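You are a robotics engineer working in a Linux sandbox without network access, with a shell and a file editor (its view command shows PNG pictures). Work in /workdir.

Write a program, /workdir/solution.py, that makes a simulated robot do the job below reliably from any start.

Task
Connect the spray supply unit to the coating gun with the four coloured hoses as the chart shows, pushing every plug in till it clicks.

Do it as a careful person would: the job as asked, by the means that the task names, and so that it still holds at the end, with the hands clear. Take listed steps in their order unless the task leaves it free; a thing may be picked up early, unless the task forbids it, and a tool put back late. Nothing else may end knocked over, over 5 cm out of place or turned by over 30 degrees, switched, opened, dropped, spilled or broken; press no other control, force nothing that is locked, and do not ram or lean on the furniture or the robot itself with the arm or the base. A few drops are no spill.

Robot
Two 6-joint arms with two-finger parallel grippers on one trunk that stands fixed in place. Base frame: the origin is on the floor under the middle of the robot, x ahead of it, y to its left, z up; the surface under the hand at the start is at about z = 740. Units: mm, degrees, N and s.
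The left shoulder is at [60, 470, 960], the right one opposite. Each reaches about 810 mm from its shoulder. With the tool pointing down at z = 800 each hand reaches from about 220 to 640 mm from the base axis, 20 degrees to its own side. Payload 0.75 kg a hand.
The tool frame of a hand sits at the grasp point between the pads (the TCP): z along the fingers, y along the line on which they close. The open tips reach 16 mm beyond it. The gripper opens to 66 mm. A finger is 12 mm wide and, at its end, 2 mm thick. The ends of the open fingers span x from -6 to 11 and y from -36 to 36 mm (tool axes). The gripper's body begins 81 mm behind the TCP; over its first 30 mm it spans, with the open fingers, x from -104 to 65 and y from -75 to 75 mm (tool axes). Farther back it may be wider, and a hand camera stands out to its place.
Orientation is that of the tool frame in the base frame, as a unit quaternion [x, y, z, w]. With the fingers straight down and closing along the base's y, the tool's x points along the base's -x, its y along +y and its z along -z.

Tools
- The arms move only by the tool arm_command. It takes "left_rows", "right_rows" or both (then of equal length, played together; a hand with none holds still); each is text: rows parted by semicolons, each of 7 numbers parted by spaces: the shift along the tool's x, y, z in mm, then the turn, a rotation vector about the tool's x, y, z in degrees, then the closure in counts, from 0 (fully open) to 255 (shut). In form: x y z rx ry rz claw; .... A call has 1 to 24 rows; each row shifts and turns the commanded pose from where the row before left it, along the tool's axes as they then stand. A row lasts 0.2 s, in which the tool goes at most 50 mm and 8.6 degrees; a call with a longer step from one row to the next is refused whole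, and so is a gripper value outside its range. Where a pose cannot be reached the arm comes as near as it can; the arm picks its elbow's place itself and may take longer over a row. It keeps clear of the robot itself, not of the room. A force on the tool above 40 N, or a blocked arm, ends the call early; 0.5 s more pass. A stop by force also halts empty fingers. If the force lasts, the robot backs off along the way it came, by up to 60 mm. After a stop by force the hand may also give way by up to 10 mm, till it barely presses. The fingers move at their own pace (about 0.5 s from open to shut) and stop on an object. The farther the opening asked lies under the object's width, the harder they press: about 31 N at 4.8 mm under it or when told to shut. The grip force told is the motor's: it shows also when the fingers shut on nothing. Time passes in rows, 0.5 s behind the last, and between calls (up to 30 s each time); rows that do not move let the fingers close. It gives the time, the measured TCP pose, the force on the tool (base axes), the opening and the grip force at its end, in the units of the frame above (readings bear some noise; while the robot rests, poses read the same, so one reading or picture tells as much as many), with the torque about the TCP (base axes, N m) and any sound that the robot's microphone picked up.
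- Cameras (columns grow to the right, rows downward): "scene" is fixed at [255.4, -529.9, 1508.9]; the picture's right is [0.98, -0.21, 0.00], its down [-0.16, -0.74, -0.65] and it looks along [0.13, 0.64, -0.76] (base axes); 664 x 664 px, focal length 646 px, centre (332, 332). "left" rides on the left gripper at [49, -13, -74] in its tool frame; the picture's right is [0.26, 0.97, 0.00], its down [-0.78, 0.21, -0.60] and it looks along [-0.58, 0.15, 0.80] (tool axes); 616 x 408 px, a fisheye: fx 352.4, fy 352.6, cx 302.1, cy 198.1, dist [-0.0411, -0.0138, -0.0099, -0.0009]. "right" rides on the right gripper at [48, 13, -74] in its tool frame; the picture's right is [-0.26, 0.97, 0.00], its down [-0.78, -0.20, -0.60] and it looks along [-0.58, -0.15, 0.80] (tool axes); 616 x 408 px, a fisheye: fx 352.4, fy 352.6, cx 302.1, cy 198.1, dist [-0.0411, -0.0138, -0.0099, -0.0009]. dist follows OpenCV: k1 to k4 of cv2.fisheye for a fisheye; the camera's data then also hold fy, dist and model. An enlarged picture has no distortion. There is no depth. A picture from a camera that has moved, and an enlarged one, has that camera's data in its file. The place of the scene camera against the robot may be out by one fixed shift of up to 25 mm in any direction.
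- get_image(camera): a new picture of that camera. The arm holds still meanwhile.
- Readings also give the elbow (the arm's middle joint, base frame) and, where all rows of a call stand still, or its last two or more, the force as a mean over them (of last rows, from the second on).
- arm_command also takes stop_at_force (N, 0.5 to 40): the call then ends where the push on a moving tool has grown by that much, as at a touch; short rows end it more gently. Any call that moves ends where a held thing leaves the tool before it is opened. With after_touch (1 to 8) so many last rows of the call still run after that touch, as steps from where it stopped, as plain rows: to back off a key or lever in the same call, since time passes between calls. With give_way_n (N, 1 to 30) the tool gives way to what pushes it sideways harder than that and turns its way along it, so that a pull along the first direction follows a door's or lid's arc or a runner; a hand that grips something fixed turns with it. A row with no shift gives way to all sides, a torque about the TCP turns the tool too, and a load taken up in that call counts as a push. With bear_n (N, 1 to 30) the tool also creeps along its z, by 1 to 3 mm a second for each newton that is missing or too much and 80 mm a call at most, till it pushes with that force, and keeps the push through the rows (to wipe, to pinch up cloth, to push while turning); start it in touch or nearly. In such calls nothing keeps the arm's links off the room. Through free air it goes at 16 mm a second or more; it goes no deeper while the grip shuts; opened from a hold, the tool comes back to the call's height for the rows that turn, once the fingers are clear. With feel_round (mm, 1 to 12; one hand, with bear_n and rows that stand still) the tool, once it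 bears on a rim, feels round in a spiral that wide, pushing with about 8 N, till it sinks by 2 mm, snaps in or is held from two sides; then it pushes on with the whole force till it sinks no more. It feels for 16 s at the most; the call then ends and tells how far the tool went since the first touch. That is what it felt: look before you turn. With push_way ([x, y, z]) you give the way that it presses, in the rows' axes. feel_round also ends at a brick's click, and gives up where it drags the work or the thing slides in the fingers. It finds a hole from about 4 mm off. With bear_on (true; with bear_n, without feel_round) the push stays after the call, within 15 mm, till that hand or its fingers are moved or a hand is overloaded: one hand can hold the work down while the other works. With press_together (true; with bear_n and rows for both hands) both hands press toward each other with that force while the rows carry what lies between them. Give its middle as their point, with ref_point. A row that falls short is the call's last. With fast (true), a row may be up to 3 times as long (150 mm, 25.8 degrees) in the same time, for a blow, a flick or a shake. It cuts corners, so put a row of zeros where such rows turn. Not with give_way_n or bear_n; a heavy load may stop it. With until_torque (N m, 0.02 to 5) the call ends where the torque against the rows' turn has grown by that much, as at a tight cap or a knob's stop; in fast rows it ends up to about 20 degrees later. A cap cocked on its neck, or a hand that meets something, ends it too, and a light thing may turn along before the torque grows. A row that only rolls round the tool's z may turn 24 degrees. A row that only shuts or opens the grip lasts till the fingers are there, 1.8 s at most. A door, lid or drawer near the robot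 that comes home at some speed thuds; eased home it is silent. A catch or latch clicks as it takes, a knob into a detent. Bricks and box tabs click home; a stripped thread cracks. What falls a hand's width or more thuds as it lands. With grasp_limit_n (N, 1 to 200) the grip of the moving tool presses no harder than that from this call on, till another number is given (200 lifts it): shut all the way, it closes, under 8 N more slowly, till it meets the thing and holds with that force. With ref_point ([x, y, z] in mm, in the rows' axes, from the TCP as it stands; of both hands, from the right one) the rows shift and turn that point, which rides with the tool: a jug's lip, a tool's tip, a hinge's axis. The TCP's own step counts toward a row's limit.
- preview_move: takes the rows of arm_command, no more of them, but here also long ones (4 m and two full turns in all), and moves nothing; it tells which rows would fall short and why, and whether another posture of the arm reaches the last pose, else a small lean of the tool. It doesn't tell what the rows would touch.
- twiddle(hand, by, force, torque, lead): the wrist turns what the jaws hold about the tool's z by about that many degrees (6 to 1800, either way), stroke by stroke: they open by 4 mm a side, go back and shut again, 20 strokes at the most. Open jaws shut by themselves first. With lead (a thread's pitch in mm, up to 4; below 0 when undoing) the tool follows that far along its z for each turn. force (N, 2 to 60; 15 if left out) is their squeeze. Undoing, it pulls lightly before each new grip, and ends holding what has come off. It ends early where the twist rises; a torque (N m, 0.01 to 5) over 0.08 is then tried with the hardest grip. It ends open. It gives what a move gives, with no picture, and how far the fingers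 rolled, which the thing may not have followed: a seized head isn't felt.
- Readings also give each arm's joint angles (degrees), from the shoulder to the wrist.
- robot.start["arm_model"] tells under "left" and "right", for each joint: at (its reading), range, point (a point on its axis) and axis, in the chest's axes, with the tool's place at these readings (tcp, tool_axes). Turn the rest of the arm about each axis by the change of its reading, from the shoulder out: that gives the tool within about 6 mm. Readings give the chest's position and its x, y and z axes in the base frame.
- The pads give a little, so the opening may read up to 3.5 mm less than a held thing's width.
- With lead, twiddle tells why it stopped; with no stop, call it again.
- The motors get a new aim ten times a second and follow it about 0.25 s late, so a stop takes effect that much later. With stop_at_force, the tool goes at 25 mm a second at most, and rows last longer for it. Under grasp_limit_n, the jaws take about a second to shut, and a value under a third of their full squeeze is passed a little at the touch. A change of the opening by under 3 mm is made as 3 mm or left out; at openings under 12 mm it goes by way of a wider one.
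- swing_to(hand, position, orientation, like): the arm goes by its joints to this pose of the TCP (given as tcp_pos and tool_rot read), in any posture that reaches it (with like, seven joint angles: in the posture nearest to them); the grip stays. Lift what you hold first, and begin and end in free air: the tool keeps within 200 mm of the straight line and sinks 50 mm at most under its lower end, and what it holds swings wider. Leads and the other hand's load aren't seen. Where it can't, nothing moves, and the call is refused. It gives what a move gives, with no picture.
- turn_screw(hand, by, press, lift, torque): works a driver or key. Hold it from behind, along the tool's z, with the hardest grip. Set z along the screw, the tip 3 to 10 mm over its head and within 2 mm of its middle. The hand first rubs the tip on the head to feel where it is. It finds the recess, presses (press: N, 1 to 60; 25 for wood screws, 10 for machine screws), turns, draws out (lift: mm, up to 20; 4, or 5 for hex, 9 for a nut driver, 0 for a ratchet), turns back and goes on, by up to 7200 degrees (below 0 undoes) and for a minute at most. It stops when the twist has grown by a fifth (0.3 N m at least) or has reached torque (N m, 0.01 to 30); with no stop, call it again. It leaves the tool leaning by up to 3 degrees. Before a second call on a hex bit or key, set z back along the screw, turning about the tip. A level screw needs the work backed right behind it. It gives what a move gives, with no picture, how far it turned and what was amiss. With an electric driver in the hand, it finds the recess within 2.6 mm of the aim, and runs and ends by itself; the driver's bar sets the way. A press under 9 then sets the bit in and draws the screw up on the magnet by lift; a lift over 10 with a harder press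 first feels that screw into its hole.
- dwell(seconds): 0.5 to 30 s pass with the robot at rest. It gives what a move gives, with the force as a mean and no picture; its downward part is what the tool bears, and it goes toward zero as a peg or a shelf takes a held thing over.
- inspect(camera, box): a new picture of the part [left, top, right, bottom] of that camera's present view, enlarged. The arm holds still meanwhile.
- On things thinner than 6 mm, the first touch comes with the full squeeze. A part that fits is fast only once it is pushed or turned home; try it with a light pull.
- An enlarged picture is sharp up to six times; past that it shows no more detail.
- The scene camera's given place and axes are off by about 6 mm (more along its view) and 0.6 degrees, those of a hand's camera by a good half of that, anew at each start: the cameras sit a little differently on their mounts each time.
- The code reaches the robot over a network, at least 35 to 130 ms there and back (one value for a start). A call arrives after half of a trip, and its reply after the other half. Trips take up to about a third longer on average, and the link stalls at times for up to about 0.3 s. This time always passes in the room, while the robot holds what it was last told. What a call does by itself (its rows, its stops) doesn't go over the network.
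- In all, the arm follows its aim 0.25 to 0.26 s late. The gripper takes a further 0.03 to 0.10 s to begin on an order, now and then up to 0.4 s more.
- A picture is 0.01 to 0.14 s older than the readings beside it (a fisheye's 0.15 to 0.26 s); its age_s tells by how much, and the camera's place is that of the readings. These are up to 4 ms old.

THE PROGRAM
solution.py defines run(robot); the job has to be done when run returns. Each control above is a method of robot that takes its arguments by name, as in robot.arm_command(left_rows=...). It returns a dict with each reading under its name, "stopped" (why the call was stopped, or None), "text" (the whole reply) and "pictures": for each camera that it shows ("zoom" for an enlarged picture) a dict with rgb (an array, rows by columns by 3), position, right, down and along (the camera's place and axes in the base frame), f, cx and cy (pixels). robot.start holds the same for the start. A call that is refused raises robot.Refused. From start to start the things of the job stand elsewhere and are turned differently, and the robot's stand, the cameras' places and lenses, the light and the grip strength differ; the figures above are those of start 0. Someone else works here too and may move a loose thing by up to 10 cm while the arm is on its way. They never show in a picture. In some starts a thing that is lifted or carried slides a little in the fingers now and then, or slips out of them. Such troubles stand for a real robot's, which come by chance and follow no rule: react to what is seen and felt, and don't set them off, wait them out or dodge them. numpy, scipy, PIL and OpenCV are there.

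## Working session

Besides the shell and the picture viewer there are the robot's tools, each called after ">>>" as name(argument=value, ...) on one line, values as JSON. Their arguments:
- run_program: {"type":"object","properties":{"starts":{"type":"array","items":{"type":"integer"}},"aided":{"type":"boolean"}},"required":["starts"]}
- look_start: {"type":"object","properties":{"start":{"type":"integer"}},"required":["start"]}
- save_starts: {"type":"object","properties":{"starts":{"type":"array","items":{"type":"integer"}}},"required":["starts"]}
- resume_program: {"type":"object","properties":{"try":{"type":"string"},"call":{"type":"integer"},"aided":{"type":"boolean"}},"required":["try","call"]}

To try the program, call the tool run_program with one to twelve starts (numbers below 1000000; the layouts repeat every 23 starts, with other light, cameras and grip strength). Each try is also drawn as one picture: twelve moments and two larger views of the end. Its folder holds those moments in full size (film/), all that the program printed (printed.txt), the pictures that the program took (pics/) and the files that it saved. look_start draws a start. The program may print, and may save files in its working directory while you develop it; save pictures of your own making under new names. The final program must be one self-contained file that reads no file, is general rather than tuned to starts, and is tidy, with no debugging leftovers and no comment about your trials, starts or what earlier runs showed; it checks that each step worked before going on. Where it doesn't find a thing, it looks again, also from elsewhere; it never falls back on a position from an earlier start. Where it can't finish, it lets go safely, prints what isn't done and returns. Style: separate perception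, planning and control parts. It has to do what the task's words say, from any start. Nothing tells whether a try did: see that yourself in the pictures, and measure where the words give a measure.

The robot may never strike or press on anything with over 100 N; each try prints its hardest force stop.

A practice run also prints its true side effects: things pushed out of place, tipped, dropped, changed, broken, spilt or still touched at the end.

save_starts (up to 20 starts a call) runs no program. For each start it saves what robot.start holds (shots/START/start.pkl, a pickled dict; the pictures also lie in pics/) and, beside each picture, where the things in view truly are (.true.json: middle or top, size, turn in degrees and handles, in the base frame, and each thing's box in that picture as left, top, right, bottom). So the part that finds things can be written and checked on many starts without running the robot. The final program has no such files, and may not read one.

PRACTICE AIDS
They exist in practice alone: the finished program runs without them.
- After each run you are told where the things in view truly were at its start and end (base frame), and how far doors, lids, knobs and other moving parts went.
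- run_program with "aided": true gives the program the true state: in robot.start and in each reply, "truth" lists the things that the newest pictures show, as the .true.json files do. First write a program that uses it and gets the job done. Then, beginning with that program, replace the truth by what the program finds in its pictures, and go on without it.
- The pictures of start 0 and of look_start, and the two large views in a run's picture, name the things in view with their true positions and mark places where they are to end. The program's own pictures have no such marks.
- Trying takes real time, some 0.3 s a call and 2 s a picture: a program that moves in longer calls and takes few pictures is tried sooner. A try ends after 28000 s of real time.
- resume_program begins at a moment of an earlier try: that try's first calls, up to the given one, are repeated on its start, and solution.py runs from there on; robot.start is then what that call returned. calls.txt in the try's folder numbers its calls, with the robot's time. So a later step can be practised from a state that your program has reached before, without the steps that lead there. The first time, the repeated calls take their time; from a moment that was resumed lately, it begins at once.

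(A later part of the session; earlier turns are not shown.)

>>> run_program(starts=[0,2,3,6,7,10,11,13,14,18,20,21], aided=true)

```text
start 0: the program ran to its end; ended at 279 s after 168 calls; force stops 0; side effects: none; picture: runs/022_start0/film.png
truly, at the start (base frame, mm): blue spray hose middle [459.0, 17.0, 744.0]; blue hose plug middle [479.0, 273.0, 747.0], turned -5.0 degrees; blue hose plug middle [439.0, -240.0, 747.0], turned 176.0 degrees; yellow spray hose middle [299.0, 88.0, 744.0]; yellow hose plug middle [302.0, 345.0, 747.0], turned -1.0 degrees; yellow hose plug middle [296.0, -169.0, 747.0], turned 179.0 degrees; red spray hose middle [431.0, 92.0, 744.0]; red hose plug middle [444.0, 348.0, 747.0], turned 2.0 degrees; red hose plug middle [408.0, -164.0, 747.0], turned 177.0 degrees; white spray hose middle [401.0, 160.0, 746.0]; white hose plug middle [369.0, 415.0, 748.0], turned -178.0 degrees; white hose plug middle [468.0, -86.0, 748.0], turned 19.0 degrees
truly, at the end (base frame, mm): blue spray hose middle [443.0, 25.0, 744.0]; blue hose plug middle [448.0, 282.0, 747.0], turned -3.0 degrees; blue hose plug middle [442.0, -231.0, 749.0], turned 179.0 degrees; yellow spray hose middle [341.0, 112.0, 754.0]; yellow hose plug middle [491.0, 268.0, 788.0], turned -94.0 degrees; yellow hose plug middle [275.0, -130.0, 749.0], turned 172.0 degrees; red spray hose middle [393.0, 60.0, 756.0]; red hose plug middle [493.0, 222.0, 790.0], turned -90.0 degrees; red hose plug middle [422.0, -182.0, 749.0], turned -170.0 degrees; white spray hose middle [371.0, 40.0, 760.0]; white hose plug middle [493.0, 176.0, 790.0], turned 90.0 degrees; white hose plug middle [478.0, -127.0, 749.0], turned 61.0 degrees; basket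 top plate middle [402.0, -450.0, 752.0], turned -90.0 degrees; basket frame middle [492.0, -620.0, 788.0], turned -90.0 degrees; brass basket nut middle [512.0, -480.0, 746.0], turned 90.0 degrees; brass basket nut middle [512.0, -425.0, 746.0], turned 90.0 degrees
blue hose to socket 1 of the supply unit: the left arm did not get to its place
blue hose to socket 1 of the supply unit: the left arm did not get to its place
blue hose to socket 1 of the supply unit: the left arm did not get to its place
blue hose to socket 1 of the supply unit: the plug is not where it was expected
blue hose to socket 1 of the supply unit: the plug is not where it was expected
CUT
real 726 s from 15:07:34, sim 279 s, 168 calls {'arm_command': array([127., 496.]), 'get_image': array([ 25., 126.]), 'inspect': array([16. , 61.8])}

start 2: the program ran to its end; ended at 394 s after 269 calls; force stops 0; side effects: none; picture: runs/022_start2/film.png
truly, at the start (base frame, mm): blue spray hose middle [400.0, 44.0, 746.0]; blue hose plug middle [404.0, 300.0, 747.0], turned 0.0 degrees; blue hose plug middle [413.0, -213.0, 747.0], turned -172.0 degrees; yellow spray hose middle [253.0, 8.0, 744.0]; yellow hose plug middle [261.0, 265.0, 747.0], turned -2.0 degrees; yellow hose plug middle [246.0, -248.0, 747.0], turned 178.0 degrees; red spray hose middle [425.0, -63.0, 744.0]; red hose plug middle [375.0, 188.0, 747.0], turned 9.0 degrees; red hose plug middle [482.0, -314.0, 747.0], turned -164.0 degrees; white spray hose middle [288.0, 138.0, 744.0]; white hose plug middle [295.0, 395.0, 747.0], turned -1.0 degrees; white hose plug middle [282.0, -119.0, 747.0], turned 179.0 degrees; hose chart middle [679.0, 51.0, 885.0], turned -90.0 degrees
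truly, at the end (base frame, mm): blue spray hose middle [341.0, 98.0, 764.0]; blue hose plug middle [442.0, 263.0, 790.0], turned -86.0 degrees; blue hose plug middle [443.0, -73.0, 790.0], turned -92.0 degrees; yellow spray hose middle [317.0, 126.0, 768.0]; yellow hose plug middle [443.0, 218.0, 790.0], turned -90.0 degrees; yellow hose plug middle [443.0, 19.0, 790.0], turned -89.0 degrees; red spray hose middle [332.0, 33.0, 764.0]; red hose plug middle [444.0, 172.0, 790.0], turned -89.0 degrees; red hose plug middle [443.0, -119.0, 790.0], turned -90.0 degrees; white spray hose middle [315.0, 58.0, 768.0]; white hose plug middle [444.0, 126.0, 790.0], turned -91.0 degrees; white hose plug middle [443.0, -28.0, 790.0], turned -89.0 degrees; basket top plate middle [352.0, -500.0, 752.0], turned -90.0 degrees; brass basket nut middle [462.0, -475.0, 746.0], turned 90.0 degrees; brass basket nut middle [462.0, -530.0, 746.0], turned 90.0 degrees; brass basket nut middle [462.0, -420.0, 746.0], turned 90.0 degrees
white hose to socket 2 of the gun unit: the right arm did not get to its place
real 1029 s from 15:08:38, sim 394 s, 269 calls {'arm_command': array([214. , 746.7]), 'get_image': array([ 20. , 101.3]), 'inspect': array([ 35. , 132.1])}

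start 3: the program ran to its end; ended at 525 s after 362 calls; force stops 16, the hardest at 40 N; side effects: sg yellow hose b is still touched; sg blue hose b is still touched; sg yellow hose b does not stay where it was left; sg blue hose b does not stay where it was left; picture: runs/022_start3/film.png
truly, at the start (base frame, mm): blue spray hose middle [353.0, 1.0, 747.0]; blue hose plug middle [385.0, 255.0, 748.0], turned -7.0 degrees; blue hose plug middle [344.0, -256.0, 748.0], turned -177.0 degrees; yellow spray hose middle [351.0, 8.0, 746.0]; yellow hose plug middle [292.0, 257.0, 747.0], turned 10.0 degrees; yellow hose plug middle [425.0, -238.0, 748.0], turned -163.0 degrees; red spray hose middle [459.0, 102.0, 744.0]; red hose plug middle [407.0, 353.0, 747.0], turned 12.0 degrees; red hose plug middle [512.0, -149.0, 747.0], turned -168.0 degrees; white spray hose middle [358.0, 72.0, 746.0]; white hose plug middle [334.0, 328.0, 747.0], turned 6.0 degrees; white hose plug middle [361.0, -183.0, 748.0], turned 175.0 degrees; brass basket nut middle [512.0, -370.0, 746.0], turned 90.0 degrees
truly, at the end (base frame, mm): blue spray hose middle [352.0, 153.0, 764.0]; blue hose plug middle [493.0, 314.0, 789.0], turned -85.0 degrees; blue hose plug middle [339.0, -88.0, 782.0], turned 175.0 degrees; yellow spray hose middle [352.0, 114.0, 758.0]; yellow hose plug middle [493.0, 268.0, 789.0], turned -90.0 degrees; yellow hose plug middle [354.0, -122.0, 777.0], turned -161.0 degrees; red spray hose middle [337.0, 99.0, 755.0]; red hose plug middle [494.0, 222.0, 790.0], turned -89.0 degrees; red hose plug middle [360.0, -121.0, 749.0], turned -146.0 degrees; white spray hose middle [345.0, 50.0, 759.0]; white hose plug middle [494.0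, 176.0, 790.0], turned -91.0 degrees; white hose plug middle [330.0, -185.0, 748.0], turned -172.0 degrees; brass basket nut middle [512.0, -370.0, 746.0], turned 90.0 degrees; basket top plate middle [402.0, -450.0, 752.0], turned -90.0 degrees; brass basket nut middle [512.0, -425.0, 746.0], turned 90.0 degrees; brass basket nut middle [512.0, -480.0, 746.0], turned 90.0 degrees
red hose to socket 4 of the gun unit: the plug did not click in
blue hose to socket 3 of the gun unit: the plug did not click in
blue hose to socket 3 of the gun unit: the plug did not click in
CUT
real 1514 s from 15:09:55, sim 525 s, 362 calls {'arm_command': array([ 295., 1202.]), 'get_image': array([ 22. , 114.7]), 'inspect': array([ 45. , 145.8])}

start 6: the program ran to its end; ended at 460 s after 302 calls; force stops 1, the hardest at 40 N; side effects: none; picture: runs/022_start6/film.png
truly, at the start (base frame, mm): blue spray hose middle [412.0, 41.0, 744.0]; blue hose plug middle [393.0, 297.0, 747.0], turned 4.0 degrees; blue hose plug middle [431.0, -215.0, 747.0], turned -176.0 degrees; yellow spray hose middle [228.0, 93.0, 744.0]; yellow hose plug middle [227.0, 350.0, 747.0], turned 0.0 degrees; yellow hose plug middle [229.0, -164.0, 747.0], turned -180.0 degrees; red spray hose middle [379.0, 172.0, 744.0]; red hose plug middle [373.0, 429.0, 747.0], turned 1.0 degrees; red hose plug middle [384.0, -85.0, 747.0], turned -179.0 degrees; white spray hose middle [270.0, 158.0, 744.0]; white hose plug middle [265.0, 415.0, 747.0], turned 1.0 degrees; white hose plug middle [275.0, -99.0, 747.0], turned -179.0 degrees
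truly, at the end (base frame, mm): blue spray hose middle [341.0, 152.0, 764.0]; blue hose plug middle [444.0, 313.0, 790.0], turned -88.0 degrees; blue hose plug middle [443.0, -22.0, 789.0], turned -91.0 degrees; yellow spray hose middle [317.0, 173.0, 768.0]; yellow hose plug middle [443.0, 68.0, 790.0], turned -88.0 degrees; red spray hose middle [331.0, 84.0, 766.0]; red hose plug middle [443.0, -69.0, 790.0], turned -90.0 degrees; white spray hose middle [315.0, 111.0, 768.0]; white hose plug middle [444.0, 176.0, 790.0], turned -91.0 degrees; white hose plug middle [444.0, 23.0, 790.0], turned -90.0 degrees; basket top plate middle [352.0, -450.0, 752.0], turned -90.0 degrees; basket frame middle [442.0, -620.0, 788.0], turned -90.0 degrees; brass basket nut middle [462.0, -480.0, 746.0], turned 90.0 degrees; brass basket nut middle [462.0, -425.0, 746.0], turned 90.0 degrees; basket hanger rod middle [537.0, -450.0, 790.0], turned 90.0 degrees; brass basket nut middle [462.0, -370.0, 746.0], turned 90.0 degrees
blue hose to socket 3 of the gun unit: the plug is not where it was expected
real 1140 s from 15:10:16, sim 460 s, 302 calls {'arm_command': array([241. , 841.6]), 'get_image': array([ 23. , 108.6]), 'inspect': array([ 38. , 134.5])}

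start 7: the program ran to its end; ended at 522 s after 323 calls; force stops 5, the hardest at 40 N; side effects: none; picture: runs/022_start7/film.png
truly, at the start (base frame, mm): blue spray hose middle [396.0, -4.0, 744.0]; blue hose plug middle [336.0, 245.0, 747.0], turned 13.0 degrees; blue hose plug middle [454.0, -254.0, 747.0], turned -168.0 degrees; yellow spray hose middle [246.0, 45.0, 744.0]; yellow hose plug middle [234.0, 301.0, 747.0], turned 3.0 degrees; yellow hose plug middle [258.0, -212.0, 747.0], turned -177.0 degrees; red spray hose middle [437.0, 102.0, 745.0]; red hose plug middle [430.0, 359.0, 747.0], turned 6.0 degrees; red hose plug middle [418.0, -153.0, 748.0], turned 171.0 degrees; white spray hose middle [304.0, 45.0, 744.0]; white hose plug middle [291.0, 301.0, 747.0], turned 3.0 degrees; white hose plug middle [316.0, -212.0, 747.0], turned -177.0 degrees; brass basket nut middle [462.0, -420.0, 746.0], turned 90.0 degrees; hose chart middle [717.0, 28.0, 885.0], turned -87.0 degrees
truly, at the end (base frame, mm): blue spray hose middle [341.0, 92.0, 768.0]; blue hose plug middle [444.0, 264.0, 790.0], turned -89.0 degrees; blue hose plug middle [443.0, -72.0, 789.0], turned -93.0 degrees; yellow spray hose middle [316.0, 124.0, 767.0]; yellow hose plug middle [444.0, 218.0, 790.0], turned -90.0 degrees; yellow hose plug middle [440.0, 19.0, 789.0], turned -86.0 degrees; red spray hose middle [336.0, 48.0, 768.0]; red hose plug middle [444.0, 172.0, 790.0], turned -90.0 degrees; red hose plug middle [444.0, -119.0, 790.0], turned -91.0 degrees; white spray hose middle [306.0, -20.0, 755.0]; white hose plug middle [444.0, 126.0, 790.0], turned -90.0 degrees; white hose plug middle [319.0, -258.0, 749.0], turned -160.0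 degrees; basket top plate middle [352.0, -500.0, 752.0], turned -90.0 degrees; brass basket nut middle [462.0, -475.0, 746.0], turned 90.0 degrees; brass basket nut middle [462.0, -530.0, 746.0], turned 90.0 degrees; brass basket nut middle [462.0, -420.0, 746.0], turned 90.0 degrees
blue hose to socket 3 of the gun unit: the plug is no longer where it was seen
yellow hose to socket 1 of the gun unit: the right arm was stopped: stopped in row 3 (right hand): the force on the tool passed its limit at 40 N (the readings are from after the stop); the commanded pose is now the measured one
yellow hose to socket 1 of the gun unit: the plug is no longer where it was seen
yellow hose to socket 1 of the gun unit: the plug is no longer where it was seen
yellow hose to socket 1 of the gun unit: the plug was not found
CUT
real 1199 s from 15:08:42, sim 522 s, 323 calls {'arm_command': array([241. , 848.1]), 'get_image': array([ 51. , 178.9]), 'inspect': array([ 31. , 117.9])}

start 10: the program ran to its end; ended at 443 s after 322 calls; force stops 3, the hardest at 40 N; side effects: none; picture: runs/022_start10/film.png
truly, at the start (base frame, mm): blue spray hose middle [413.0, 298.0, 745.0]; blue hose plug middle [355.0, 548.0, 747.0], turned 10.0 degrees; blue hose plug middle [484.0, 51.0, 747.0], turned -162.0 degrees; yellow spray hose middle [304.0, 84.0, 744.0]; yellow hose plug middle [287.0, 340.0, 747.0], turned 4.0 degrees; yellow hose plug middle [321.0, -172.0, 747.0], turned -175.0 degrees; red spray hose middle [404.0, 155.0, 744.0]; red hose plug middle [470.0, 402.0, 747.0], turned -15.0 degrees; red hose plug middle [377.0, -100.0, 747.0], turned -175.0 degrees; white spray hose middle [318.0, 267.0, 744.0]; white hose plug middle [288.0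, 522.0, 747.0], turned 7.0 degrees; white hose plug middle [341.0, 11.0, 747.0], turned -178.0 degrees; brass basket nut middle [512.0, -270.0, 746.0], turned 90.0 degrees
truly, at the end (base frame, mm): blue spray hose middle [389.0, 241.0, 771.0]; blue hose plug middle [493.0, 413.0, 789.0], turned 93.0 degrees; blue hose plug middle [493.0, 78.0, 790.0], turned 88.0 degrees; yellow spray hose middle [367.0, 274.0, 767.0]; yellow hose plug middle [493.0, 368.0, 790.0], turned -88.0 degrees; red spray hose middle [381.0, 183.0, 764.0]; red hose plug middle [493.0, 322.0, 790.0], turned -87.0 degrees; red hose plug middle [493.0, 31.0, 790.0], turned -91.0 degrees; white spray hose middle [364.0, 209.0, 768.0]; white hose plug middle [493.0, 123.0, 790.0], turned -90.0 degrees; glass basket tube middle [422.0, -673.0, 787.0], turned -90.0 degrees; basket frame middle [492.0, -520.0, 788.0], turned -90.0 degrees; basket top plate middle [402.0, -350.0, 752.0], turned -90.0 degrees; glass basket tube middle [482.0, -673.0, 787.0], turned -90.0 degrees; brass basket nut middle [512.0, -380.0, 746.0], turned 90.0 degrees; tube draining board middle [452.0, -725.0, 751.0], turned -90.0 degrees
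blue hose to socket 3 of the gun unit: the left arm was stopped: stopped in row 3 (left hand): the force on the tool passed its limit at 40 N (the readings are from after the stop); the commanded pose is now the measured one
blue hose to socket 3 of the gun unit: the left arm was stopped: stopped in row 3 (left hand): the force on the tool passed its limit at 40 N (the readings are from after the stop); the commanded pose is now the measured one
real 1166 s from 15:10:23, sim 443 s, 322 calls {'arm_command': array([257. , 858.6]), 'get_image': array([ 22. , 110.2]), 'inspect': array([ 43., 144.])}

start 11: the program ran to its end; ended at 329 s after 209 calls; force stops 3, the hardest at 40 N; side effects: sg red hose b is still touched; picture: runs/022_start11/film.png
truly, at the start (base frame, mm): blue spray hose middle [531.0, 52.0, 744.0]; blue hose plug middle [547.0, 308.0, 747.0], turned -3.0 degrees; blue hose plug middle [524.0, -206.0, 747.0], turned -178.0 degrees; yellow spray hose middle [343.0, 70.0, 744.0]; yellow hose plug middle [331.0, 326.0, 747.0], turned 3.0 degrees; yellow hose plug middle [354.0, -187.0, 747.0], turned -177.0 degrees; red spray hose middle [481.0, 194.0, 744.0]; red hose plug middle [525.0, 445.0, 747.0], turned -14.0 degrees; red hose plug middle [471.0, -62.0, 747.0], turned -179.0 degrees; white spray hose middle [432.0, 148.0, 744.0]; white hose plug middle [465.0, 402.0, 747.0], turned -7.0 degrees; white hose plug middle [400.0, -107.0, 747.0], turned 173.0 degrees
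truly, at the end (base frame, mm): blue spray hose middle [434.0, 144.0, 754.0]; blue hose plug middle [543.0, 313.0, 790.0], turned -88.0 degrees; blue hose plug middle [472.0, -96.0, 749.0], turned -156.0 degrees; yellow spray hose middle [397.0, 119.0, 759.0]; yellow hose plug middle [543.0, 268.0, 790.0], turned -90.0 degrees; yellow hose plug middle [384.0, -123.0, 749.0], turned -168.0 degrees; red spray hose middle [235.0, -350.0, 867.0]; red hose plug middle [336.0, -165.0, 751.0], turned -12.0 degrees; red hose plug middle [281.0, -504.0, 977.0], turned -106.0 degrees; white spray hose middle [377.0, 31.0, 754.0]; white hose plug middle [543.0, 175.0, 790.0], turned -87.0 degrees; white hose plug middle [319.0, -207.0, 749.0], turned -179.0 degrees; basket top plate middle [452.0, -450.0, 752.0], turned -90.0 degrees; brass basket nut middle [562.0, -370.0, 746.0], turned 90.0 degrees; basket frame middle [542.0, -620.0, 788.0], turned -90.0 degrees; brass basket nut middle [562.0, -480.0, 746.0], turned 90.0 degrees
blue hose to socket 3 of the gun unit: the plug is no longer where it was seen
blue hose to socket 3 of the gun unit: the plug is no longer where it was seen
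red hose to socket 4 of the gun unit: the right arm did not get to its place
red hose to socket 4 of the gun unit: the right arm was stopped: stopped in row 3 (right hand): the force on the tool passed its limit at 40 N (the readings are from after the stop); the commanded pose is now the measured one
yellow hose to socket 1 of the gun unit: the plug has moved too far in the fingers
CUT
real 896 s from 15:07:34, sim 329 s, 209 calls {'arm_command': array([162. , 642.8]), 'get_image': array([ 22. , 105.6]), 'inspect': array([ 25. , 102.8])}

start 13: the program ran to its end; ended at 451 s after 305 calls; force stops 15, the hardest at 40 N; side effects: sg red hose b is still touched; picture: runs/022_start13/film.png
truly, at the start (base frame, mm): blue spray hose middle [421.0, 42.0, 744.0]; blue hose plug middle [460.0, 296.0, 747.0], turned -7.0 degrees; blue hose plug middle [404.0, -214.0, 747.0], turned -179.0 degrees; yellow spray hose middle [285.0, 130.0, 744.0]; yellow hose plug middle [289.0, 387.0, 747.0], turned -1.0 degrees; yellow hose plug middle [282.0, -126.0, 747.0], turned 179.0 degrees; red spray hose middle [430.0, 75.0, 746.0]; red hose plug middle [393.0, 329.0, 748.0], turned 6.0 degrees; red hose plug middle [484.0, -176.0, 748.0], turned -170.0 degrees; white spray hose middle [394.0, 202.0, 744.0]; white hose plug middle [455.0, 452.0, 747.0], turned -14.0 degrees; white hose plug middle [334.0, -47.0, 747.0], turned 166.0 degrees
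truly, at the end (base frame, mm): blue spray hose middle [389.0, 151.0, 764.0]; blue hose plug middle [492.0, 313.0, 789.0], turned -85.0 degrees; blue hose plug middle [491.0, -22.0, 789.0], turned -92.0 degrees; yellow spray hose middle [329.0, 120.0, 755.0]; yellow hose plug middle [494.0, 268.0, 790.0], turned -89.0 degrees; yellow hose plug middle [266.0, -119.0, 749.0], turned 180.0 degrees; red spray hose middle [216.0, -345.0, 855.0]; red hose plug middle [289.0, -143.0, 750.0], turned -20.0 degrees; red hose plug middle [276.0, -501.0, 975.0], turned -99.0 degrees; white spray hose middle [329.0, 27.0, 755.0]; white hose plug middle [493.0, 175.0, 790.0], turned -88.0 degrees; white hose plug middle [275.0, -212.0, 749.0], turned -176.0 degrees; basket top plate middle [402.0, -450.0, 752.0], turned -90.0 degrees; basket frame middle [492.0, -620.0, 788.0], turned -90.0 degrees; brass basket nut middle [512.0, -480.0, 746.0], turned 90.0 degrees; brass basket nut middle [512.0, -425.0, 746.0], turned 90.0 degrees
blue hose to socket 3 of the gun unit: the plug did not click in
blue hose to socket 3 of the gun unit: the right arm was stopped: stopped in row 3 (right hand): the force on the tool passed its limit at 40 N (the readings are from after the stop); the commanded pose is now the measured one
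red hose to socket 4 of the gun unit: the plug did not click in
red hose to socket 4 of the gun unit: the right arm was stopped: stopped in row 3 (right hand): the force on the tool passed its limit at 40 N (the readings are from after the stop); the commanded pose is now the measured one
yellow hose to socket 1 of the gun unit: the plug is not where it was expected
CUT
real 1215 s from 15:08:48, sim 450 s, 305 calls {'arm_command': array([244. , 911.1]), 'get_image': array([ 21. , 109.3]), 'inspect': array([ 40. , 147.5])}

start 14: the program ran to its end; ended at 391 s after 244 calls; force stops 0; side effects: none; picture: runs/022_start14/film.png
truly, at the start (base frame, mm): blue spray hose middle [388.0, 94.0, 747.0]; blue hose plug middle [403.0, 349.0, 748.0], turned -1.0 degrees; blue hose plug middle [374.0, -160.0, 747.0], turned -178.0 degrees; yellow spray hose middle [278.0, 42.0, 744.0]; yellow hose plug middle [255.0, 297.0, 747.0], turned 5.0 degrees; yellow hose plug middle [302.0, -214.0, 747.0], turned -175.0 degrees; red spray hose middle [390.0, 172.0, 745.0]; red hose plug middle [398.0, 428.0, 747.0], turned -3.0 degrees; red hose plug middle [366.0, -82.0, 748.0], turned 168.0 degrees; white spray hose middle [294.0, 126.0, 744.0]; white hose plug middle [279.0, 382.0, 747.0], turned 3.0 degrees; white hose plug middle [309.0, -131.0, 747.0], turned -177.0 degrees; hose chart middle [678.0, 85.0, 885.0], turned -98.0 degrees; brass basket nut middle [462.0, -320.0, 746.0], turned 90.0 degrees
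truly, at the end (base frame, mm): blue spray hose middle [341.0, 187.0, 768.0]; blue hose plug middle [443.0, 363.0, 790.0], turned -86.0 degrees; blue hose plug middle [443.0, 27.0, 790.0], turned -88.0 degrees; yellow spray hose middle [305.0, 149.0, 760.0]; yellow hose plug middle [246.0, -96.0, 749.0], turned 176.0 degrees; red spray hose middle [338.0, 151.0, 767.0]; red hose plug middle [443.0, -17.0, 790.0], turned -94.0 degrees; white spray hose middle [302.0, 81.0, 755.0]; white hose plug middle [306.0, -157.0, 749.0], turned -163.0 degrees; basket top plate middle [352.0, -400.0, 752.0], turned -90.0 degrees; basket frame middle [442.0, -570.0, 788.0], turned -90.0 degrees; glass basket tube middle [372.0, -723.0, 787.0], turned -90.0 degrees; basket hanger rod middle [537.0, -400.0, 790.0], turned 90.0 degrees; glass basket tube middle [432.0, -723.0, 787.0], turned -90.0 degrees; brass basket nut middle [462.0, -320.0, 746.0], turned 90.0 degrees; tube draining board middle [402.0, -775.0, 751.0], turned -90.0 degrees
blue hose to socket 1 of the supply unit: there is no better place for the plug
blue hose to socket 1 of the supply unit: there is no better place for the plug
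blue hose to socket 3 of the gun unit: the plug is not where it was expected
yellow hose to socket 1 of the gun unit: the left arm did not get to its place
yellow hose to socket 1 of the gun unit: the left arm did not get to its place
CUT
real 1026 s from 15:08:48, sim 391 s, 244 calls {'arm_command': array([191. , 733.1]), 'get_image': array([ 25. , 136.3]), 'inspect': array([ 28. , 109.1])}

start 18: the program ran to its end; ended at 344 s after 222 calls; force stops 1, the hardest at 40 N; side effects: none; picture: runs/022_start18/film.png
truly, at the start (base frame, mm): blue spray hose middle [413.0, -40.0, 744.0]; blue hose plug middle [367.0, 212.0, 747.0], turned 15.0 degrees; blue hose plug middle [430.0, -296.0, 747.0], turned -179.0 degrees; yellow spray hose middle [291.0, 71.0, 744.0]; yellow hose plug middle [298.0, 328.0, 747.0], turned -2.0 degrees; yellow hose plug middle [284.0, -186.0, 747.0], turned 178.0 degrees; red spray hose middle [446.0, 77.0, 744.0]; red hose plug middle [430.0, 333.0, 747.0], turned 3.0 degrees; red hose plug middle [461.0, -179.0, 747.0], turned -177.0 degrees; white spray hose middle [341.0, 109.0, 744.0]; white hose plug middle [336.0, 365.0, 747.0], turned 1.0 degrees; white hose plug middle [346.0, -148.0, 747.0], turned -179.0 degrees
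truly, at the end (base frame, mm): blue spray hose middle [390.0, 101.0, 765.0]; blue hose plug middle [494.0, 263.0, 790.0], turned -88.0 degrees; blue hose plug middle [493.0, -72.0, 790.0], turned -92.0 degrees; yellow spray hose middle [368.0, 125.0, 767.0]; yellow hose plug middle [493.0, 18.0, 790.0], turned -86.0 degrees; red spray hose middle [380.0, 34.0, 766.0]; red hose plug middle [494.0, -119.0, 790.0], turned -90.0 degrees; white spray hose middle [365.0, 61.0, 768.0]; white hose plug middle [494.0, 126.0, 790.0], turned -91.0 degrees; white hose plug middle [493.0, -27.0, 790.0], turned -89.0 degrees; basket top plate middle [402.0, -500.0, 752.0], turned -90.0 degrees; brass basket nut middle [512.0, -475.0, 746.0], turned 90.0 degrees; brass basket nut middle [512.0, -530.0, 746.0], turned 90.0 degrees; brass basket nut middle [512.0, -420.0, 746.0], turned 90.0 degrees; basket frame middle [492.0, -670.0, 788.0], turned -90.0 degrees; basket hanger rod middle [587.0, -500.0, 790.0], turned 90.0 degrees
real 905 s from 15:10:23, sim 344 s, 222 calls {'arm_command': array([172. , 640.9]), 'get_image': array([18. , 94.8]), 'inspect': array([ 32. , 124.1])}

start 20: the program ran to its end; ended at 365 s after 238 calls; force stops 0; side effects: none; picture: runs/022_start20/film.png
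truly, at the start (base frame, mm): blue spray hose middle [415.0, 48.0, 744.0]; blue hose plug middle [407.0, 304.0, 747.0], turned 2.0 degrees; blue hose plug middle [423.0, -209.0, 747.0], turned -178.0 degrees; yellow spray hose middle [273.0, -38.0, 744.0]; yellow hose plug middle [262.0, 219.0, 747.0], turned 3.0 degrees; yellow hose plug middle [289.0, -295.0, 747.0], turned -172.0 degrees; red spray hose middle [382.0, -14.0, 744.0]; red hose plug middle [391.0, 243.0, 747.0], turned -2.0 degrees; red hose plug middle [373.0, -270.0, 747.0], turned 178.0 degrees; white spray hose middle [329.0, 67.0, 744.0]; white hose plug middle [355.0, 322.0, 747.0], turned -7.0 degrees; white hose plug middle [325.0, -190.0, 747.0], turned -174.0 degrees
truly, at the end (base frame, mm): blue spray hose middle [343.0, 50.0, 754.0]; blue hose plug middle [443.0, 214.0, 790.0], turned -88.0 degrees; blue hose plug middle [408.0, -180.0, 749.0], turned -147.0 degrees; yellow spray hose middle [318.0, 77.0, 768.0]; yellow hose plug middle [444.0, 168.0, 790.0], turned -90.0 degrees; yellow hose plug middle [443.0, -31.0, 790.0], turned -90.0 degrees; red spray hose middle [331.0, -18.0, 765.0]; red hose plug middle [444.0, 122.0, 790.0], turned -89.0 degrees; red hose plug middle [443.0, -169.0, 790.0], turned -90.0 degrees; white spray hose middle [315.0, 7.0, 767.0]; white hose plug middle [444.0, 76.0, 790.0], turned -91.0 degrees; white hose plug middle [444.0, -77.0, 790.0], turned -89.0 degrees; hose chart middle [704.0, 51.0, 885.0], turned -88.0 degrees; brass basket nut middle [462.0, -470.0, 746.0], turned 90.0 degrees; brass basket nut middle [462.0, -525.0, 746.0], turned 90.0 degrees
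blue hose to socket 3 of the gun unit: the plug is no longer where it was seen
blue hose to socket 3 of the gun unit: the plug is no longer where it was seen
blue hose to socket 3 of the gun unit: the plug is no longer where it was seen
blue hose to socket 3 of the gun unit: the plug is no longer where it was seen
blue hose to socket 3 of the gun unit: the plug is no longer where it was seen
CUT
real 982 s from 15:07:35, sim 365 s, 238 calls {'arm_command': array([180. , 676.3]), 'get_image': array([ 29. , 130.6]), 'inspect': array([ 29. , 123.9])}

start 21: the program ran to its end; ended at 461 s after 321 calls; force stops 5, the hardest at 40 N; side effects: none; picture: runs/022_start21/film.png
truly, at the start (base frame, mm): blue spray hose middle [464.0, 115.0, 746.0]; blue hose plug middle [502.0, 367.0, 747.0], turned 2.0 degrees; blue hose plug middle [373.0, -122.0, 748.0], turned 153.0 degrees; yellow spray hose middle [323.0, -33.0, 744.0]; yellow hose plug middle [297.0, 223.0, 747.0], turned 6.0 degrees; yellow hose plug middle [349.0, -288.0, 747.0], turned -174.0 degrees; red spray hose middle [458.0, 11.0, 744.0]; red hose plug middle [451.0, 266.0, 747.0], turned 6.0 degrees; red hose plug middle [430.0, -242.0, 747.0], turned 172.0 degrees; white spray hose middle [418.0, 77.0, 744.0]; white hose plug middle [407.0, 333.0, 747.0], turned -1.0 degrees; white hose plug middle [455.0, -177.0, 748.0], turned -167.0 degrees
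truly, at the end (base frame, mm): blue spray hose middle [391.0, 100.0, 762.0]; blue hose plug middle [493.0, 263.0, 789.0], turned -87.0 degrees; blue hose plug middle [493.0, -72.0, 790.0], turned -92.0 degrees; yellow spray hose middle [368.0, 129.0, 767.0]; yellow hose plug middle [494.0, 218.0, 790.0], turned -90.0 degrees; yellow hose plug middle [492.0, 18.0, 789.0], turned -83.0 degrees; red spray hose middle [387.0, 41.0, 767.0]; red hose plug middle [493.0, 171.0, 790.0], turned -87.0 degrees; red hose plug middle [493.0, -118.0, 790.0], turned -92.0 degrees; white spray hose middle [372.0, 82.0, 770.0]; white hose plug middle [494.0, 126.0, 790.0], turned -91.0 degrees; white hose plug middle [493.0, -27.0, 790.0], turned -90.0 degrees; basket top plate middle [402.0, -500.0, 752.0], turned -90.0 degrees; brass basket nut middle [512.0, -475.0, 746.0], turned 90.0 degrees; brass basket nut middle [512.0, -530.0, 746.0], turned 90.0 degrees; brass basket nut middle [512.0, -420.0, 746.0], turned 90.0 degrees
blue hose to socket 1 of the supply unit: the left arm was stopped: stopped in row 5 (left hand): the force on the tool passed its limit at 40 N (the readings are from after the stop); the commanded pose is now the measured one
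white hose to socket 2 of the gun unit: the plug is no longer where it was seen
white hose to socket 2 of the gun unit: the plug is no longer where it was seen
real 1296 s from 15:07:35, sim 460 s, 321 calls {'arm_command': array([255. , 967.3]), 'get_image': array([ 27. , 131.8]), 'inspect': array([ 39., 139.])}
```

```bash
cd /workdir && cat > dev/lg.sh <<'E'
#!/bin/bash
# lg.sh run from to : compact log
awk -v a=$2 -v b=$3 '{n=substr($2,2)+0} n>=a && n<=b' /workdir/runs/$1/log.txt | sed -E 's/^ *[0-9.]+ //; s/ +/ /g; s/\[ /[/g; s/ \]/]/g; s/\. / /g; s/\.\]/]/g; s/ \(the readings are.*//; s/Grasp\(skew=([^,]*), pitch=([^,]*), roll=([^,]*), along=([^,]*), opening=([^)]*)\)/G(\1,\2,\3,\4,\5)/; s/the force on the tool passed its limit/force/' | cut -c1-${W:-190}
E
chmod +x dev/lg.sh; for s in 0 2 3 6 7 10 11 13 14 18 20 21; do echo -n "$s: "; grep bench runs/022_start$s/log.txt | grep -v PUSH | tail -1 | sed -E 's/.*bench//; s/array//g; s/ +/ /g' | cut -c1-70; done; grep -h "fit_plug" runs/022_start*/log.txt | grep -o "ERR.*" | tr -d 'ERR[]' | awk '{for(i=1;i<=3;i++){s[i]+=$i;q[i]+=$i*$i};n++}END{for(i=1;i<=3;i++)print s[i]/n, sqrt(q[i]/n)}'; cat dev/pushes.py
```

```text
0:  {'supply': ([502.2, 242. ]), 'gun': ([500. , -1.5])} right [0 1 2 3] 
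2:  {'supply': ([453.6, 195.9]), 'gun': ([467.3, -49.7])} right [0 1 2 3]
3:  {'supply': ([500.2, 241.7]), 'gun': ([504.8, -3.6])} right [0 1 2 3] 
6:  {'supply': ([465.3, 237.8]), 'gun': ([463.3, 0.4])} right [0 1 2 3] o
7:  {'supply': ([460.1, 200.9]), 'gun': ([458., -50.])} right [0 1 2 3] o
10:  {'supply': ([510.1, 347.3]), 'gun': ([509.5, 101.2])} right [0 1 2 3]
11:  {'supply': ([555.6, 245.7]), 'gun': ([552.7, -2.1])} right [0 1 2 3] 
13:  {'supply': ([507.6, 246.5]), 'gun': ([509.1, 0.1])} right [0 1 2 3] o
14:  {'supply': ([455. , 293.3]), 'gun': ([465.6, 48.8])} right [0 1 2 3] 
18:  {'supply': ([509.3, 204.2]), 'gun': ([503.8, -50.6])} right [0 1 2 3]
20:  {'supply': ([464.3, 142.1]), 'gun': ([465.2, -97.6])} right [0 1 2 3]
21:  {'supply': ([507.4, 197.3]), 'gun': ([517.3, -50.9])} right [0 1 2 3]
1.0343 5.17536
-0.186628 3.63424
2.13353 2.42302
import sys,re,glob
from lay import *
def nums(s): return np.array(re.findall(r'-?\d+\.?\d*',s),float)
for d in sys.argv[1:]:
    s=int(d.split('start')[1]); b=truebench(s); L=open(d+'/log.txt').read().split('\n'); fit=None
    for i,l in enumerate(L):
        if 'fit_plug' in l and 'TRUE' in l: fit=l
        if 'CONNECT' in l: name=l.split('CONNECT')[1].split(); col=name[0]; idx=int(name[4])-1; unit=name[7]
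        if 'PUSH' in l and fit:
            est=nums(fit.split(col)[1].split('head')[0]); tr=nums(fit.split('TRUE')[1])[:5]; so=nums(l.split('socket')[1])[:3]; grip=nums(l.split('grip')[1])
            off=est-tr[:3]; serr=so-off-b.socket(unit,idx)
            hd=nums(fit.split('head')[1])[:2]
            seq=[];out='-';op=''
            for m in L[i+1:]:
                if ' push ' in m:
                    v=nums(m.split('push')[1].split('dq')[0]); F=nums(m.split('F [')[1].split(']')[0])
                    seq.append((v[0],b.socket(unit,idx)[0]-13-(v[1]+v[4]-grip[0]-off[0]),F))
                    if 'snap' in m: out='SNAP';break
                    if 'stopped' in m: out='STOP';break
                elif 'open' in m and not seq: op=m.split('open')[1]
                elif seq and 'heard' not in m and 'stopped' not in m: break
            print(s,col[0],unit[0],idx,l.split()[1],'op'+op,'grip',grip[[0,2,4]],'yawerr %.0f tilterr %.0f'%((tr[3]-hd[0]+90)%180-90,tr[4]-90-hd[1]),'socketerr',serr.round(1),out,' '.join('%d:%.1f/%.0f'%(f,x,-F[0]) for f,x,F in seq[-3:]))
```

```bash
cd /workdir && dev/lg.sh 022_start0 0 42; 
```

```text
#0 mount [43.4 -12.4 -72.1]
#0 row supply [525.5 299.4 520 253.2 514.7 206.9 509.6 163.7]
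#1 r move [270 -500 990] [0 -0 0] err [-1.4 0.5 -2.9] [1.5 0.3 -0.1] F [0.6 2.7 7.5] open 66.1
#2 l move [364.9 191.9 991.5] [0 -0 0] err [-3.1 -0.9 0.4] [-0 0.2 0.1] F [-11.1 10.6 -3.4] open 66.1
#3 mount [43.4 -12.4 -72.1]
#3 row supply [531 300.3 525.5 253.4 519.5 206.5 514.5 161]
#3 fit_ring v3 [532.6 301.4 789] guess [531 300.3 790.5] sup 0.49
#3 fit_ring v3 [526.7 254 788.7] guess [525.5 253.4 790.5] sup 0.47
#3 fit_ring v3 [521.3 207.1 788.4] guess [519.5 206.5 790.5] sup 0.51
#3 fit_ring v3 [516 160.4 788.4] guess [514.5 161 790.5] sup 0.57
#3 bench {'supply': array([511.7, 231.9])} left range(0, 4) off [-0.8 -0.1 -0.1 2.4 -0.5 4] [-0 0 0]
#4 l move [396.2 211.9 847.7] [0 25 0] err [0.9 2.7 -0.7] [0.5 0.3 -0.2] F [2.6 -1.8 7.1] open 66.1
#5 fit_ring v5 [502 299.8 793.1] guess [511.7 305.9 787.5] sup 0.71
#5 fit_ring v5 [501.1 255.2 793.7] guess [511.7 258.9 787.5] sup 0.72
#5 fit_ring v5 [499.3 210.6 794.9] guess [511.7 210.9 787.5] sup 0.70
#5 fit_ring v5 [498.2 166.2 795.5] guess [511.7 162.9 787.5] sup 0.72
#5 bench {'supply': array([503.6, 239.4])} left [0 1 2 3] off [-0.5 -0.1 -0.2 2.3 0.8 5] [-0 0 0.1]
#6 l move [425.8 326.6 892.9] [-60 10 0] err [1.2 -0.9 -2.4] [-0.5 -0.1 0.1] F [-14.1 3.3 -0.9] open 66.1
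#7 fit_ring v7 [501.1 313 795.2] guess [503.6 311.4 791.5] sup 0.68
#7 fit_ring v7 [501.5 267.7 794.1] guess [503.6 265.4 791.5] sup 0.65
#7 fit_ring v7 [502.1 221.6 792.7] guess [503.6 219.4 790.5] sup 0.63
#7 fit_ring v7 [504 172.8 789.7] guess [503.6 172.4 789.5] sup 0.56
#7 bench {'supply': array([501.1, 242.1])} left [0 1 2 3] off [-0.5 -0.3 0.3 2.4 0.9 5.2] [-0.6 0.2 -0.4]
#8 l move [454.9 134.8 892.9] [55 10 0] err [-0.5 0.6 0.1] [0.8 -0.3 0] F [-16.9 18.1 -2.9] open 66.1
#9 fit_ring v9 [501.2 308.6 792.2] guess [501.1 309.1 792.5] sup 0.47
#9 fit_ring v9 [501.6 264 791.3] guess [501.1 263.1 792.5] sup 0.47
#9 fit_ring v9 [501.6 218.5 791] guess [501.1 217.1 791.5] sup 0.48
#9 fit_ring v9 [501.2 172.1 792] guess [501.1 172.1 791.5] sup 0.59
#9 bench {'supply': array([502.2, 242])} left [0 1 2 3] off [-0.5 -0.1 0.1 2.4 1 5.2] [-0.7 0.4 -0.2]
#9 mount [48.7 15.5 -75.6]
#9 row gun [514 76.2 510.2 28.6 505.6 -17.8 502.1 -63.9]
#10 l move [270 500 990] [0 -0 0] err [-1 2.8 1.7] [-0.1 -0.8 0.2] F [13.7 0.4 1.7] open 66.1
#11 r move [293.1 42 910.9] [0 24 0] err [-4.5 5.1 3.4] [0.5 -0 -0] F [-7 -27 -3.6] open 66.1
#12 mount [48.7 15.4 -75.6]
#12 row gun [501.8 74 495 28.6 490 -15 483.4 -57.8]
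#12 fit_ring v12 [491.8 73.9 796.8] guess [501.8 74 790.5] sup 0.77
#12 fit_ring v12 [488.5 29.6 794.9] guess [495 28.6 790.5] sup 0.76
#12 fit_ring v12 [486.7 -14.4 792.2] guess [490 -15 790.5] sup 0.77
#12 fit_ring v12 [485 -58.6 789.6] guess [483.4 -57.8 790.5] sup 0.73
#12 bench {'supply': array([502.2, 242]), 'gun': array([504.8, -0.5])} right range(0, 4) off [0.3 0.3 0.6 -1.9 1.2 -2.4] [-0 -0 -0]
#13 r move [395.6 16.7 846.6] [0 25 0] err [-4.2 1.9 1.6] [0.2 0.2 -0.2] F [-11 -19.7 1.5] open 66.1
#14 fit_ring v14 [497.3 66.5 790.5] guess [504.8 68.5 785.5] sup 0.77
#14 fit_ring v14 [495.7 22.1 791.7] guess [504.8 21.5 786.5] sup 0.78
#14 fit_ring v14 [495.8 -22.2 791.8] guess [504.8 -25.5 786.5] sup 0.78
#14 fit_ring v14 [497.9 -67.4 790.8] guess [504.8 -71.5 786.5] sup 0.77
#14 bench {'supply': array([502.2, 242]), 'gun': array([498.8, -0.1])} right [0 1 2 3] off [0.3 -0.2 0.3 -0.6 2 -3] [-0.1 0 -0.3]
#15 r move [426.3 -83.7 890.2] [60 10 0] err [-2 0.2 -2.9] [0.2 0.4 -0.1] F [4.3 6.5 -7.1] open 66.1
#16 fit_ring v16 [496 63.8 793.8] guess [498.8 68.9 789.5] sup 0.78
#16 fit_ring v16 [495.7 18.4 794.3] guess [498.8 22.9 789.5] sup 0.80
#16 fit_ring v16 [494.6 -27.5 796.1] guess [498.8 -23.1 789.5] sup 0.81
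#16 fit_ring v16 [494.6 -72 796.3] guess [498.8 -70.1 790.5] sup 0.81
#16 bench {'supply': array([502.2, 242]), 'gun': array([499.6, -1.5])} right [0 1 2 3] off [0.2 -0.2 0.3 -0.5 2.1 -3.1] [-0.2 -0.1 -0.4]
#17 r move [365.5 43.5 837.4] [-10 34 0] err [-0.8 2 3.2] [0.5 -0.6 0.4] F [-10.4 -29.3 1.9] open 66.1
#18 fit_ring v18 [490.3 68.2 794.1] guess [499.6 67.5 790.5] sup 0.78
#18 fit_ring v18 [490.8 24 793.9] guess [499.6 21.5 790.5] sup 0.76
#18 fit_ring v18 [490.9 -20.2 793.8] guess [499.6 -24.5 790.5] sup 0.79
#18 fit_ring v18 [491.4 -64.9 793.5] guess [499.6 -70.5 790.5] sup 0.77
#18 bench {'supply': array([502.2, 242]), 'gun': array([500 , -1.5])} right [0 1 2 3] off [0.1 -0.2 0.2 -0.5 2.1 -3.2] [-0.3 -0.1 -0.1]
#19 r move [270 -500 990] [0 -0 0] err [-2.7 2 -5.2] [1.4 0.5 0.1] F [-10.7 3.1 -7.2] open 66.1
#20 l move [312.3 309.6 968.9] [0 -18 0] err [0.9 -0.8 0.8] [0.5 -0.4 -0.2] F [-12.2 8.1 -4.5] open 66.1
#21 found v21 blue [475.2 270.5 748.5] head 86 match 0.94 TRUE [479.0, 273.0, 747.0] yaw 85.0 tilt 90 ERR [-3.8 -2.5 1.5]
#21 found v21 white [365.5 413.4 748.5] head 91 match 0.95 TRUE [369.0, 415.0, 748.0] yaw -88.0 tilt 94 ERR [-3.5 -1.6 0.5]
#21 found v21 red [440.6 346.9 748.4] head 91 match 0.95 TRUE [444.0, 348.0, 747.0] yaw 92.0 tilt 90 ERR [-3.4 -1.1 1.4]
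#21 found v21 yellow [297.7 343.4 748.5] head 90 match 0.95 TRUE [302.0, 345.0, 747.0] yaw 89.0 tilt 90 ERR [-4.3 -1.6 1.5]
#21 CONNECT blue hose to socket 1 of the supply unit 1
#21 plan left G(0,-15,-38,-31,15) cost 7.8 False 0
#22 l move [399.1 245 843.3] [85.8 -15 -38] err [-10.5 2.1 10.1] [0.2 4.2 -7.5] F [2.6 2.9 1.8] open 66.1
#23 found v23 blue [473.3 271.5 748.4] head 86 match 0.95 TRUE [479.0, 273.0, 747.0] yaw 85.0 tilt 90 ERR [-5.7 -1.5 1.4]
#23 fit_plug v23 blue [471.9 270.7 750.7] head 85.9 tilt 0.3 moved [-1.4 -0.8 2.3] inhand [-71.2 -6.9 113.4] pitch -19.6 sup 0.88 match 0.95 TRUE [479.0, 273.0, 747.0] yaw 85.0 tilt 90 ERR [
#23 plan left G(0,-15,-38,-31,15) cost 7.8 False 200
#24 l move [312.3 233.3 968.9] [0 -18 0] err [-0.6 2.9 -3.6] [1.1 -0.5 1] F [-12 9.7 -4.7] open 66.1
#26 l move [395.8 245 845.5] [85.9 -15 -38] err [-5 0.8 12.9] [0.9 3.3 -8.1] F [2.8 2.1 2.4] open 66.1
#27 found v27 blue [473.2 272.1 748.5] head 85 match 0.95 TRUE [479.0, 273.0, 747.0] yaw 85.0 tilt 90 ERR [-5.8 -0.9 1.5]
#27 fit_plug v27 blue [471.6 271.2 751] head 86.2 tilt 1.0 moved [-1.6 -0.9 2.5] inhand [-72.2 0.5 116.1] pitch -20.0 sup 0.86 match 0.95 TRUE [479.0, 273.0, 747.0] yaw 85.0 tilt 90 ERR [-7.
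#28 l grip 15 14.6
#30 l grip 15 14.6
#31 l move [356.6 272.4 912] [77.9 -14.5 -34.3] err [-6.1 3.6 -5.4] [1.1 0.9 0.5] F [12.2 -8 -7.4] open 14.6
#31 PRINT blue hose to socket 1 of the supply unit: the left arm did not get to its place
#31 CONNECT blue hose to socket 1 of the supply unit 2
#31 plan left G(0,0,-25,0,26) cost 7.4 False 0
#32 l move [420.2 243.3 857.1] [86.2 -0 -25] err [1.9 2.1 1.7] [0 -0.6 0.8] F [-9.9 10.3 2.2] open 66.1
#33 found v33 blue [475.1 271 748.5] head 86 match 0.95 TRUE [479.0, 273.0, 747.0] yaw 85.0 tilt 90 ERR [-3.9 -2 1.5]
#33 fit_plug v33 blue [474.4 269.9 750.1] head 85.8 tilt 2.3 moved [-0.7 -1.1 1.6] inhand [-26.1 2.2 120.3] pitch -1.4 sup 0.79 match 0.95 TRUE [479.0, 273.0, 747.0] yaw 85.0 tilt 90 ERR [-4
#33 plan left G(0,-15,-38,-31,15) cost 7.8 False 156
#34 l move [312.3 232.5 968.9] [0 -18 0] err [0.3 -1 1.4] [-0.7 0 -0.1] F [-13.5 10.7 -3.7] open 66.1
#36 l move [398.3 244.5 844.8] [85.8 -15 -38] err [-3.7 -3.2 14] [0.1 2.9 -9] F [1.4 1.9 1.7] open 66.1
#37 found v37 blue [474 271.6 748.5] head 86 match 0.95 TRUE [479.0, 273.0, 747.0] yaw 85.0 tilt 90 ERR [-5 -1.4 1.5]
#37 fit_plug v37 blue [472.2 270.5 751.4] head 86.6 tilt 1.2 moved [-1.8 -1.1 2.9] inhand [-77.4 5.6 111.3] pitch -21.8 sup 0.86 match 0.95 TRUE [479.0, 273.0, 747.0] yaw 85.0 tilt 90 ERR [-
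#38 l grip 15 14.8
#40 l grip 15 14.8
#41 l move [360.7 268.9 910.2] [78 -16 -34.6] err [-8.4 8.2 -3.3] [1.6 0.8 0.4] F [12.1 -9.3 -7.2] open 14.8
#41 PRINT blue hose to socket 1 of the supply unit: the left arm did not get to its place
#41 CONNECT red hose to socket 3 of the supply unit 1
#41 plan left G(-20,30,-10,-3,28) cost 7.4 True 0
#42 l move [399.3 267.7 832.8] [71.4 30 -10] err [2.2 -2.6 -3.1] [-0 -0.2 0.4] F [-3 2.3 5.5] open 66.1
```

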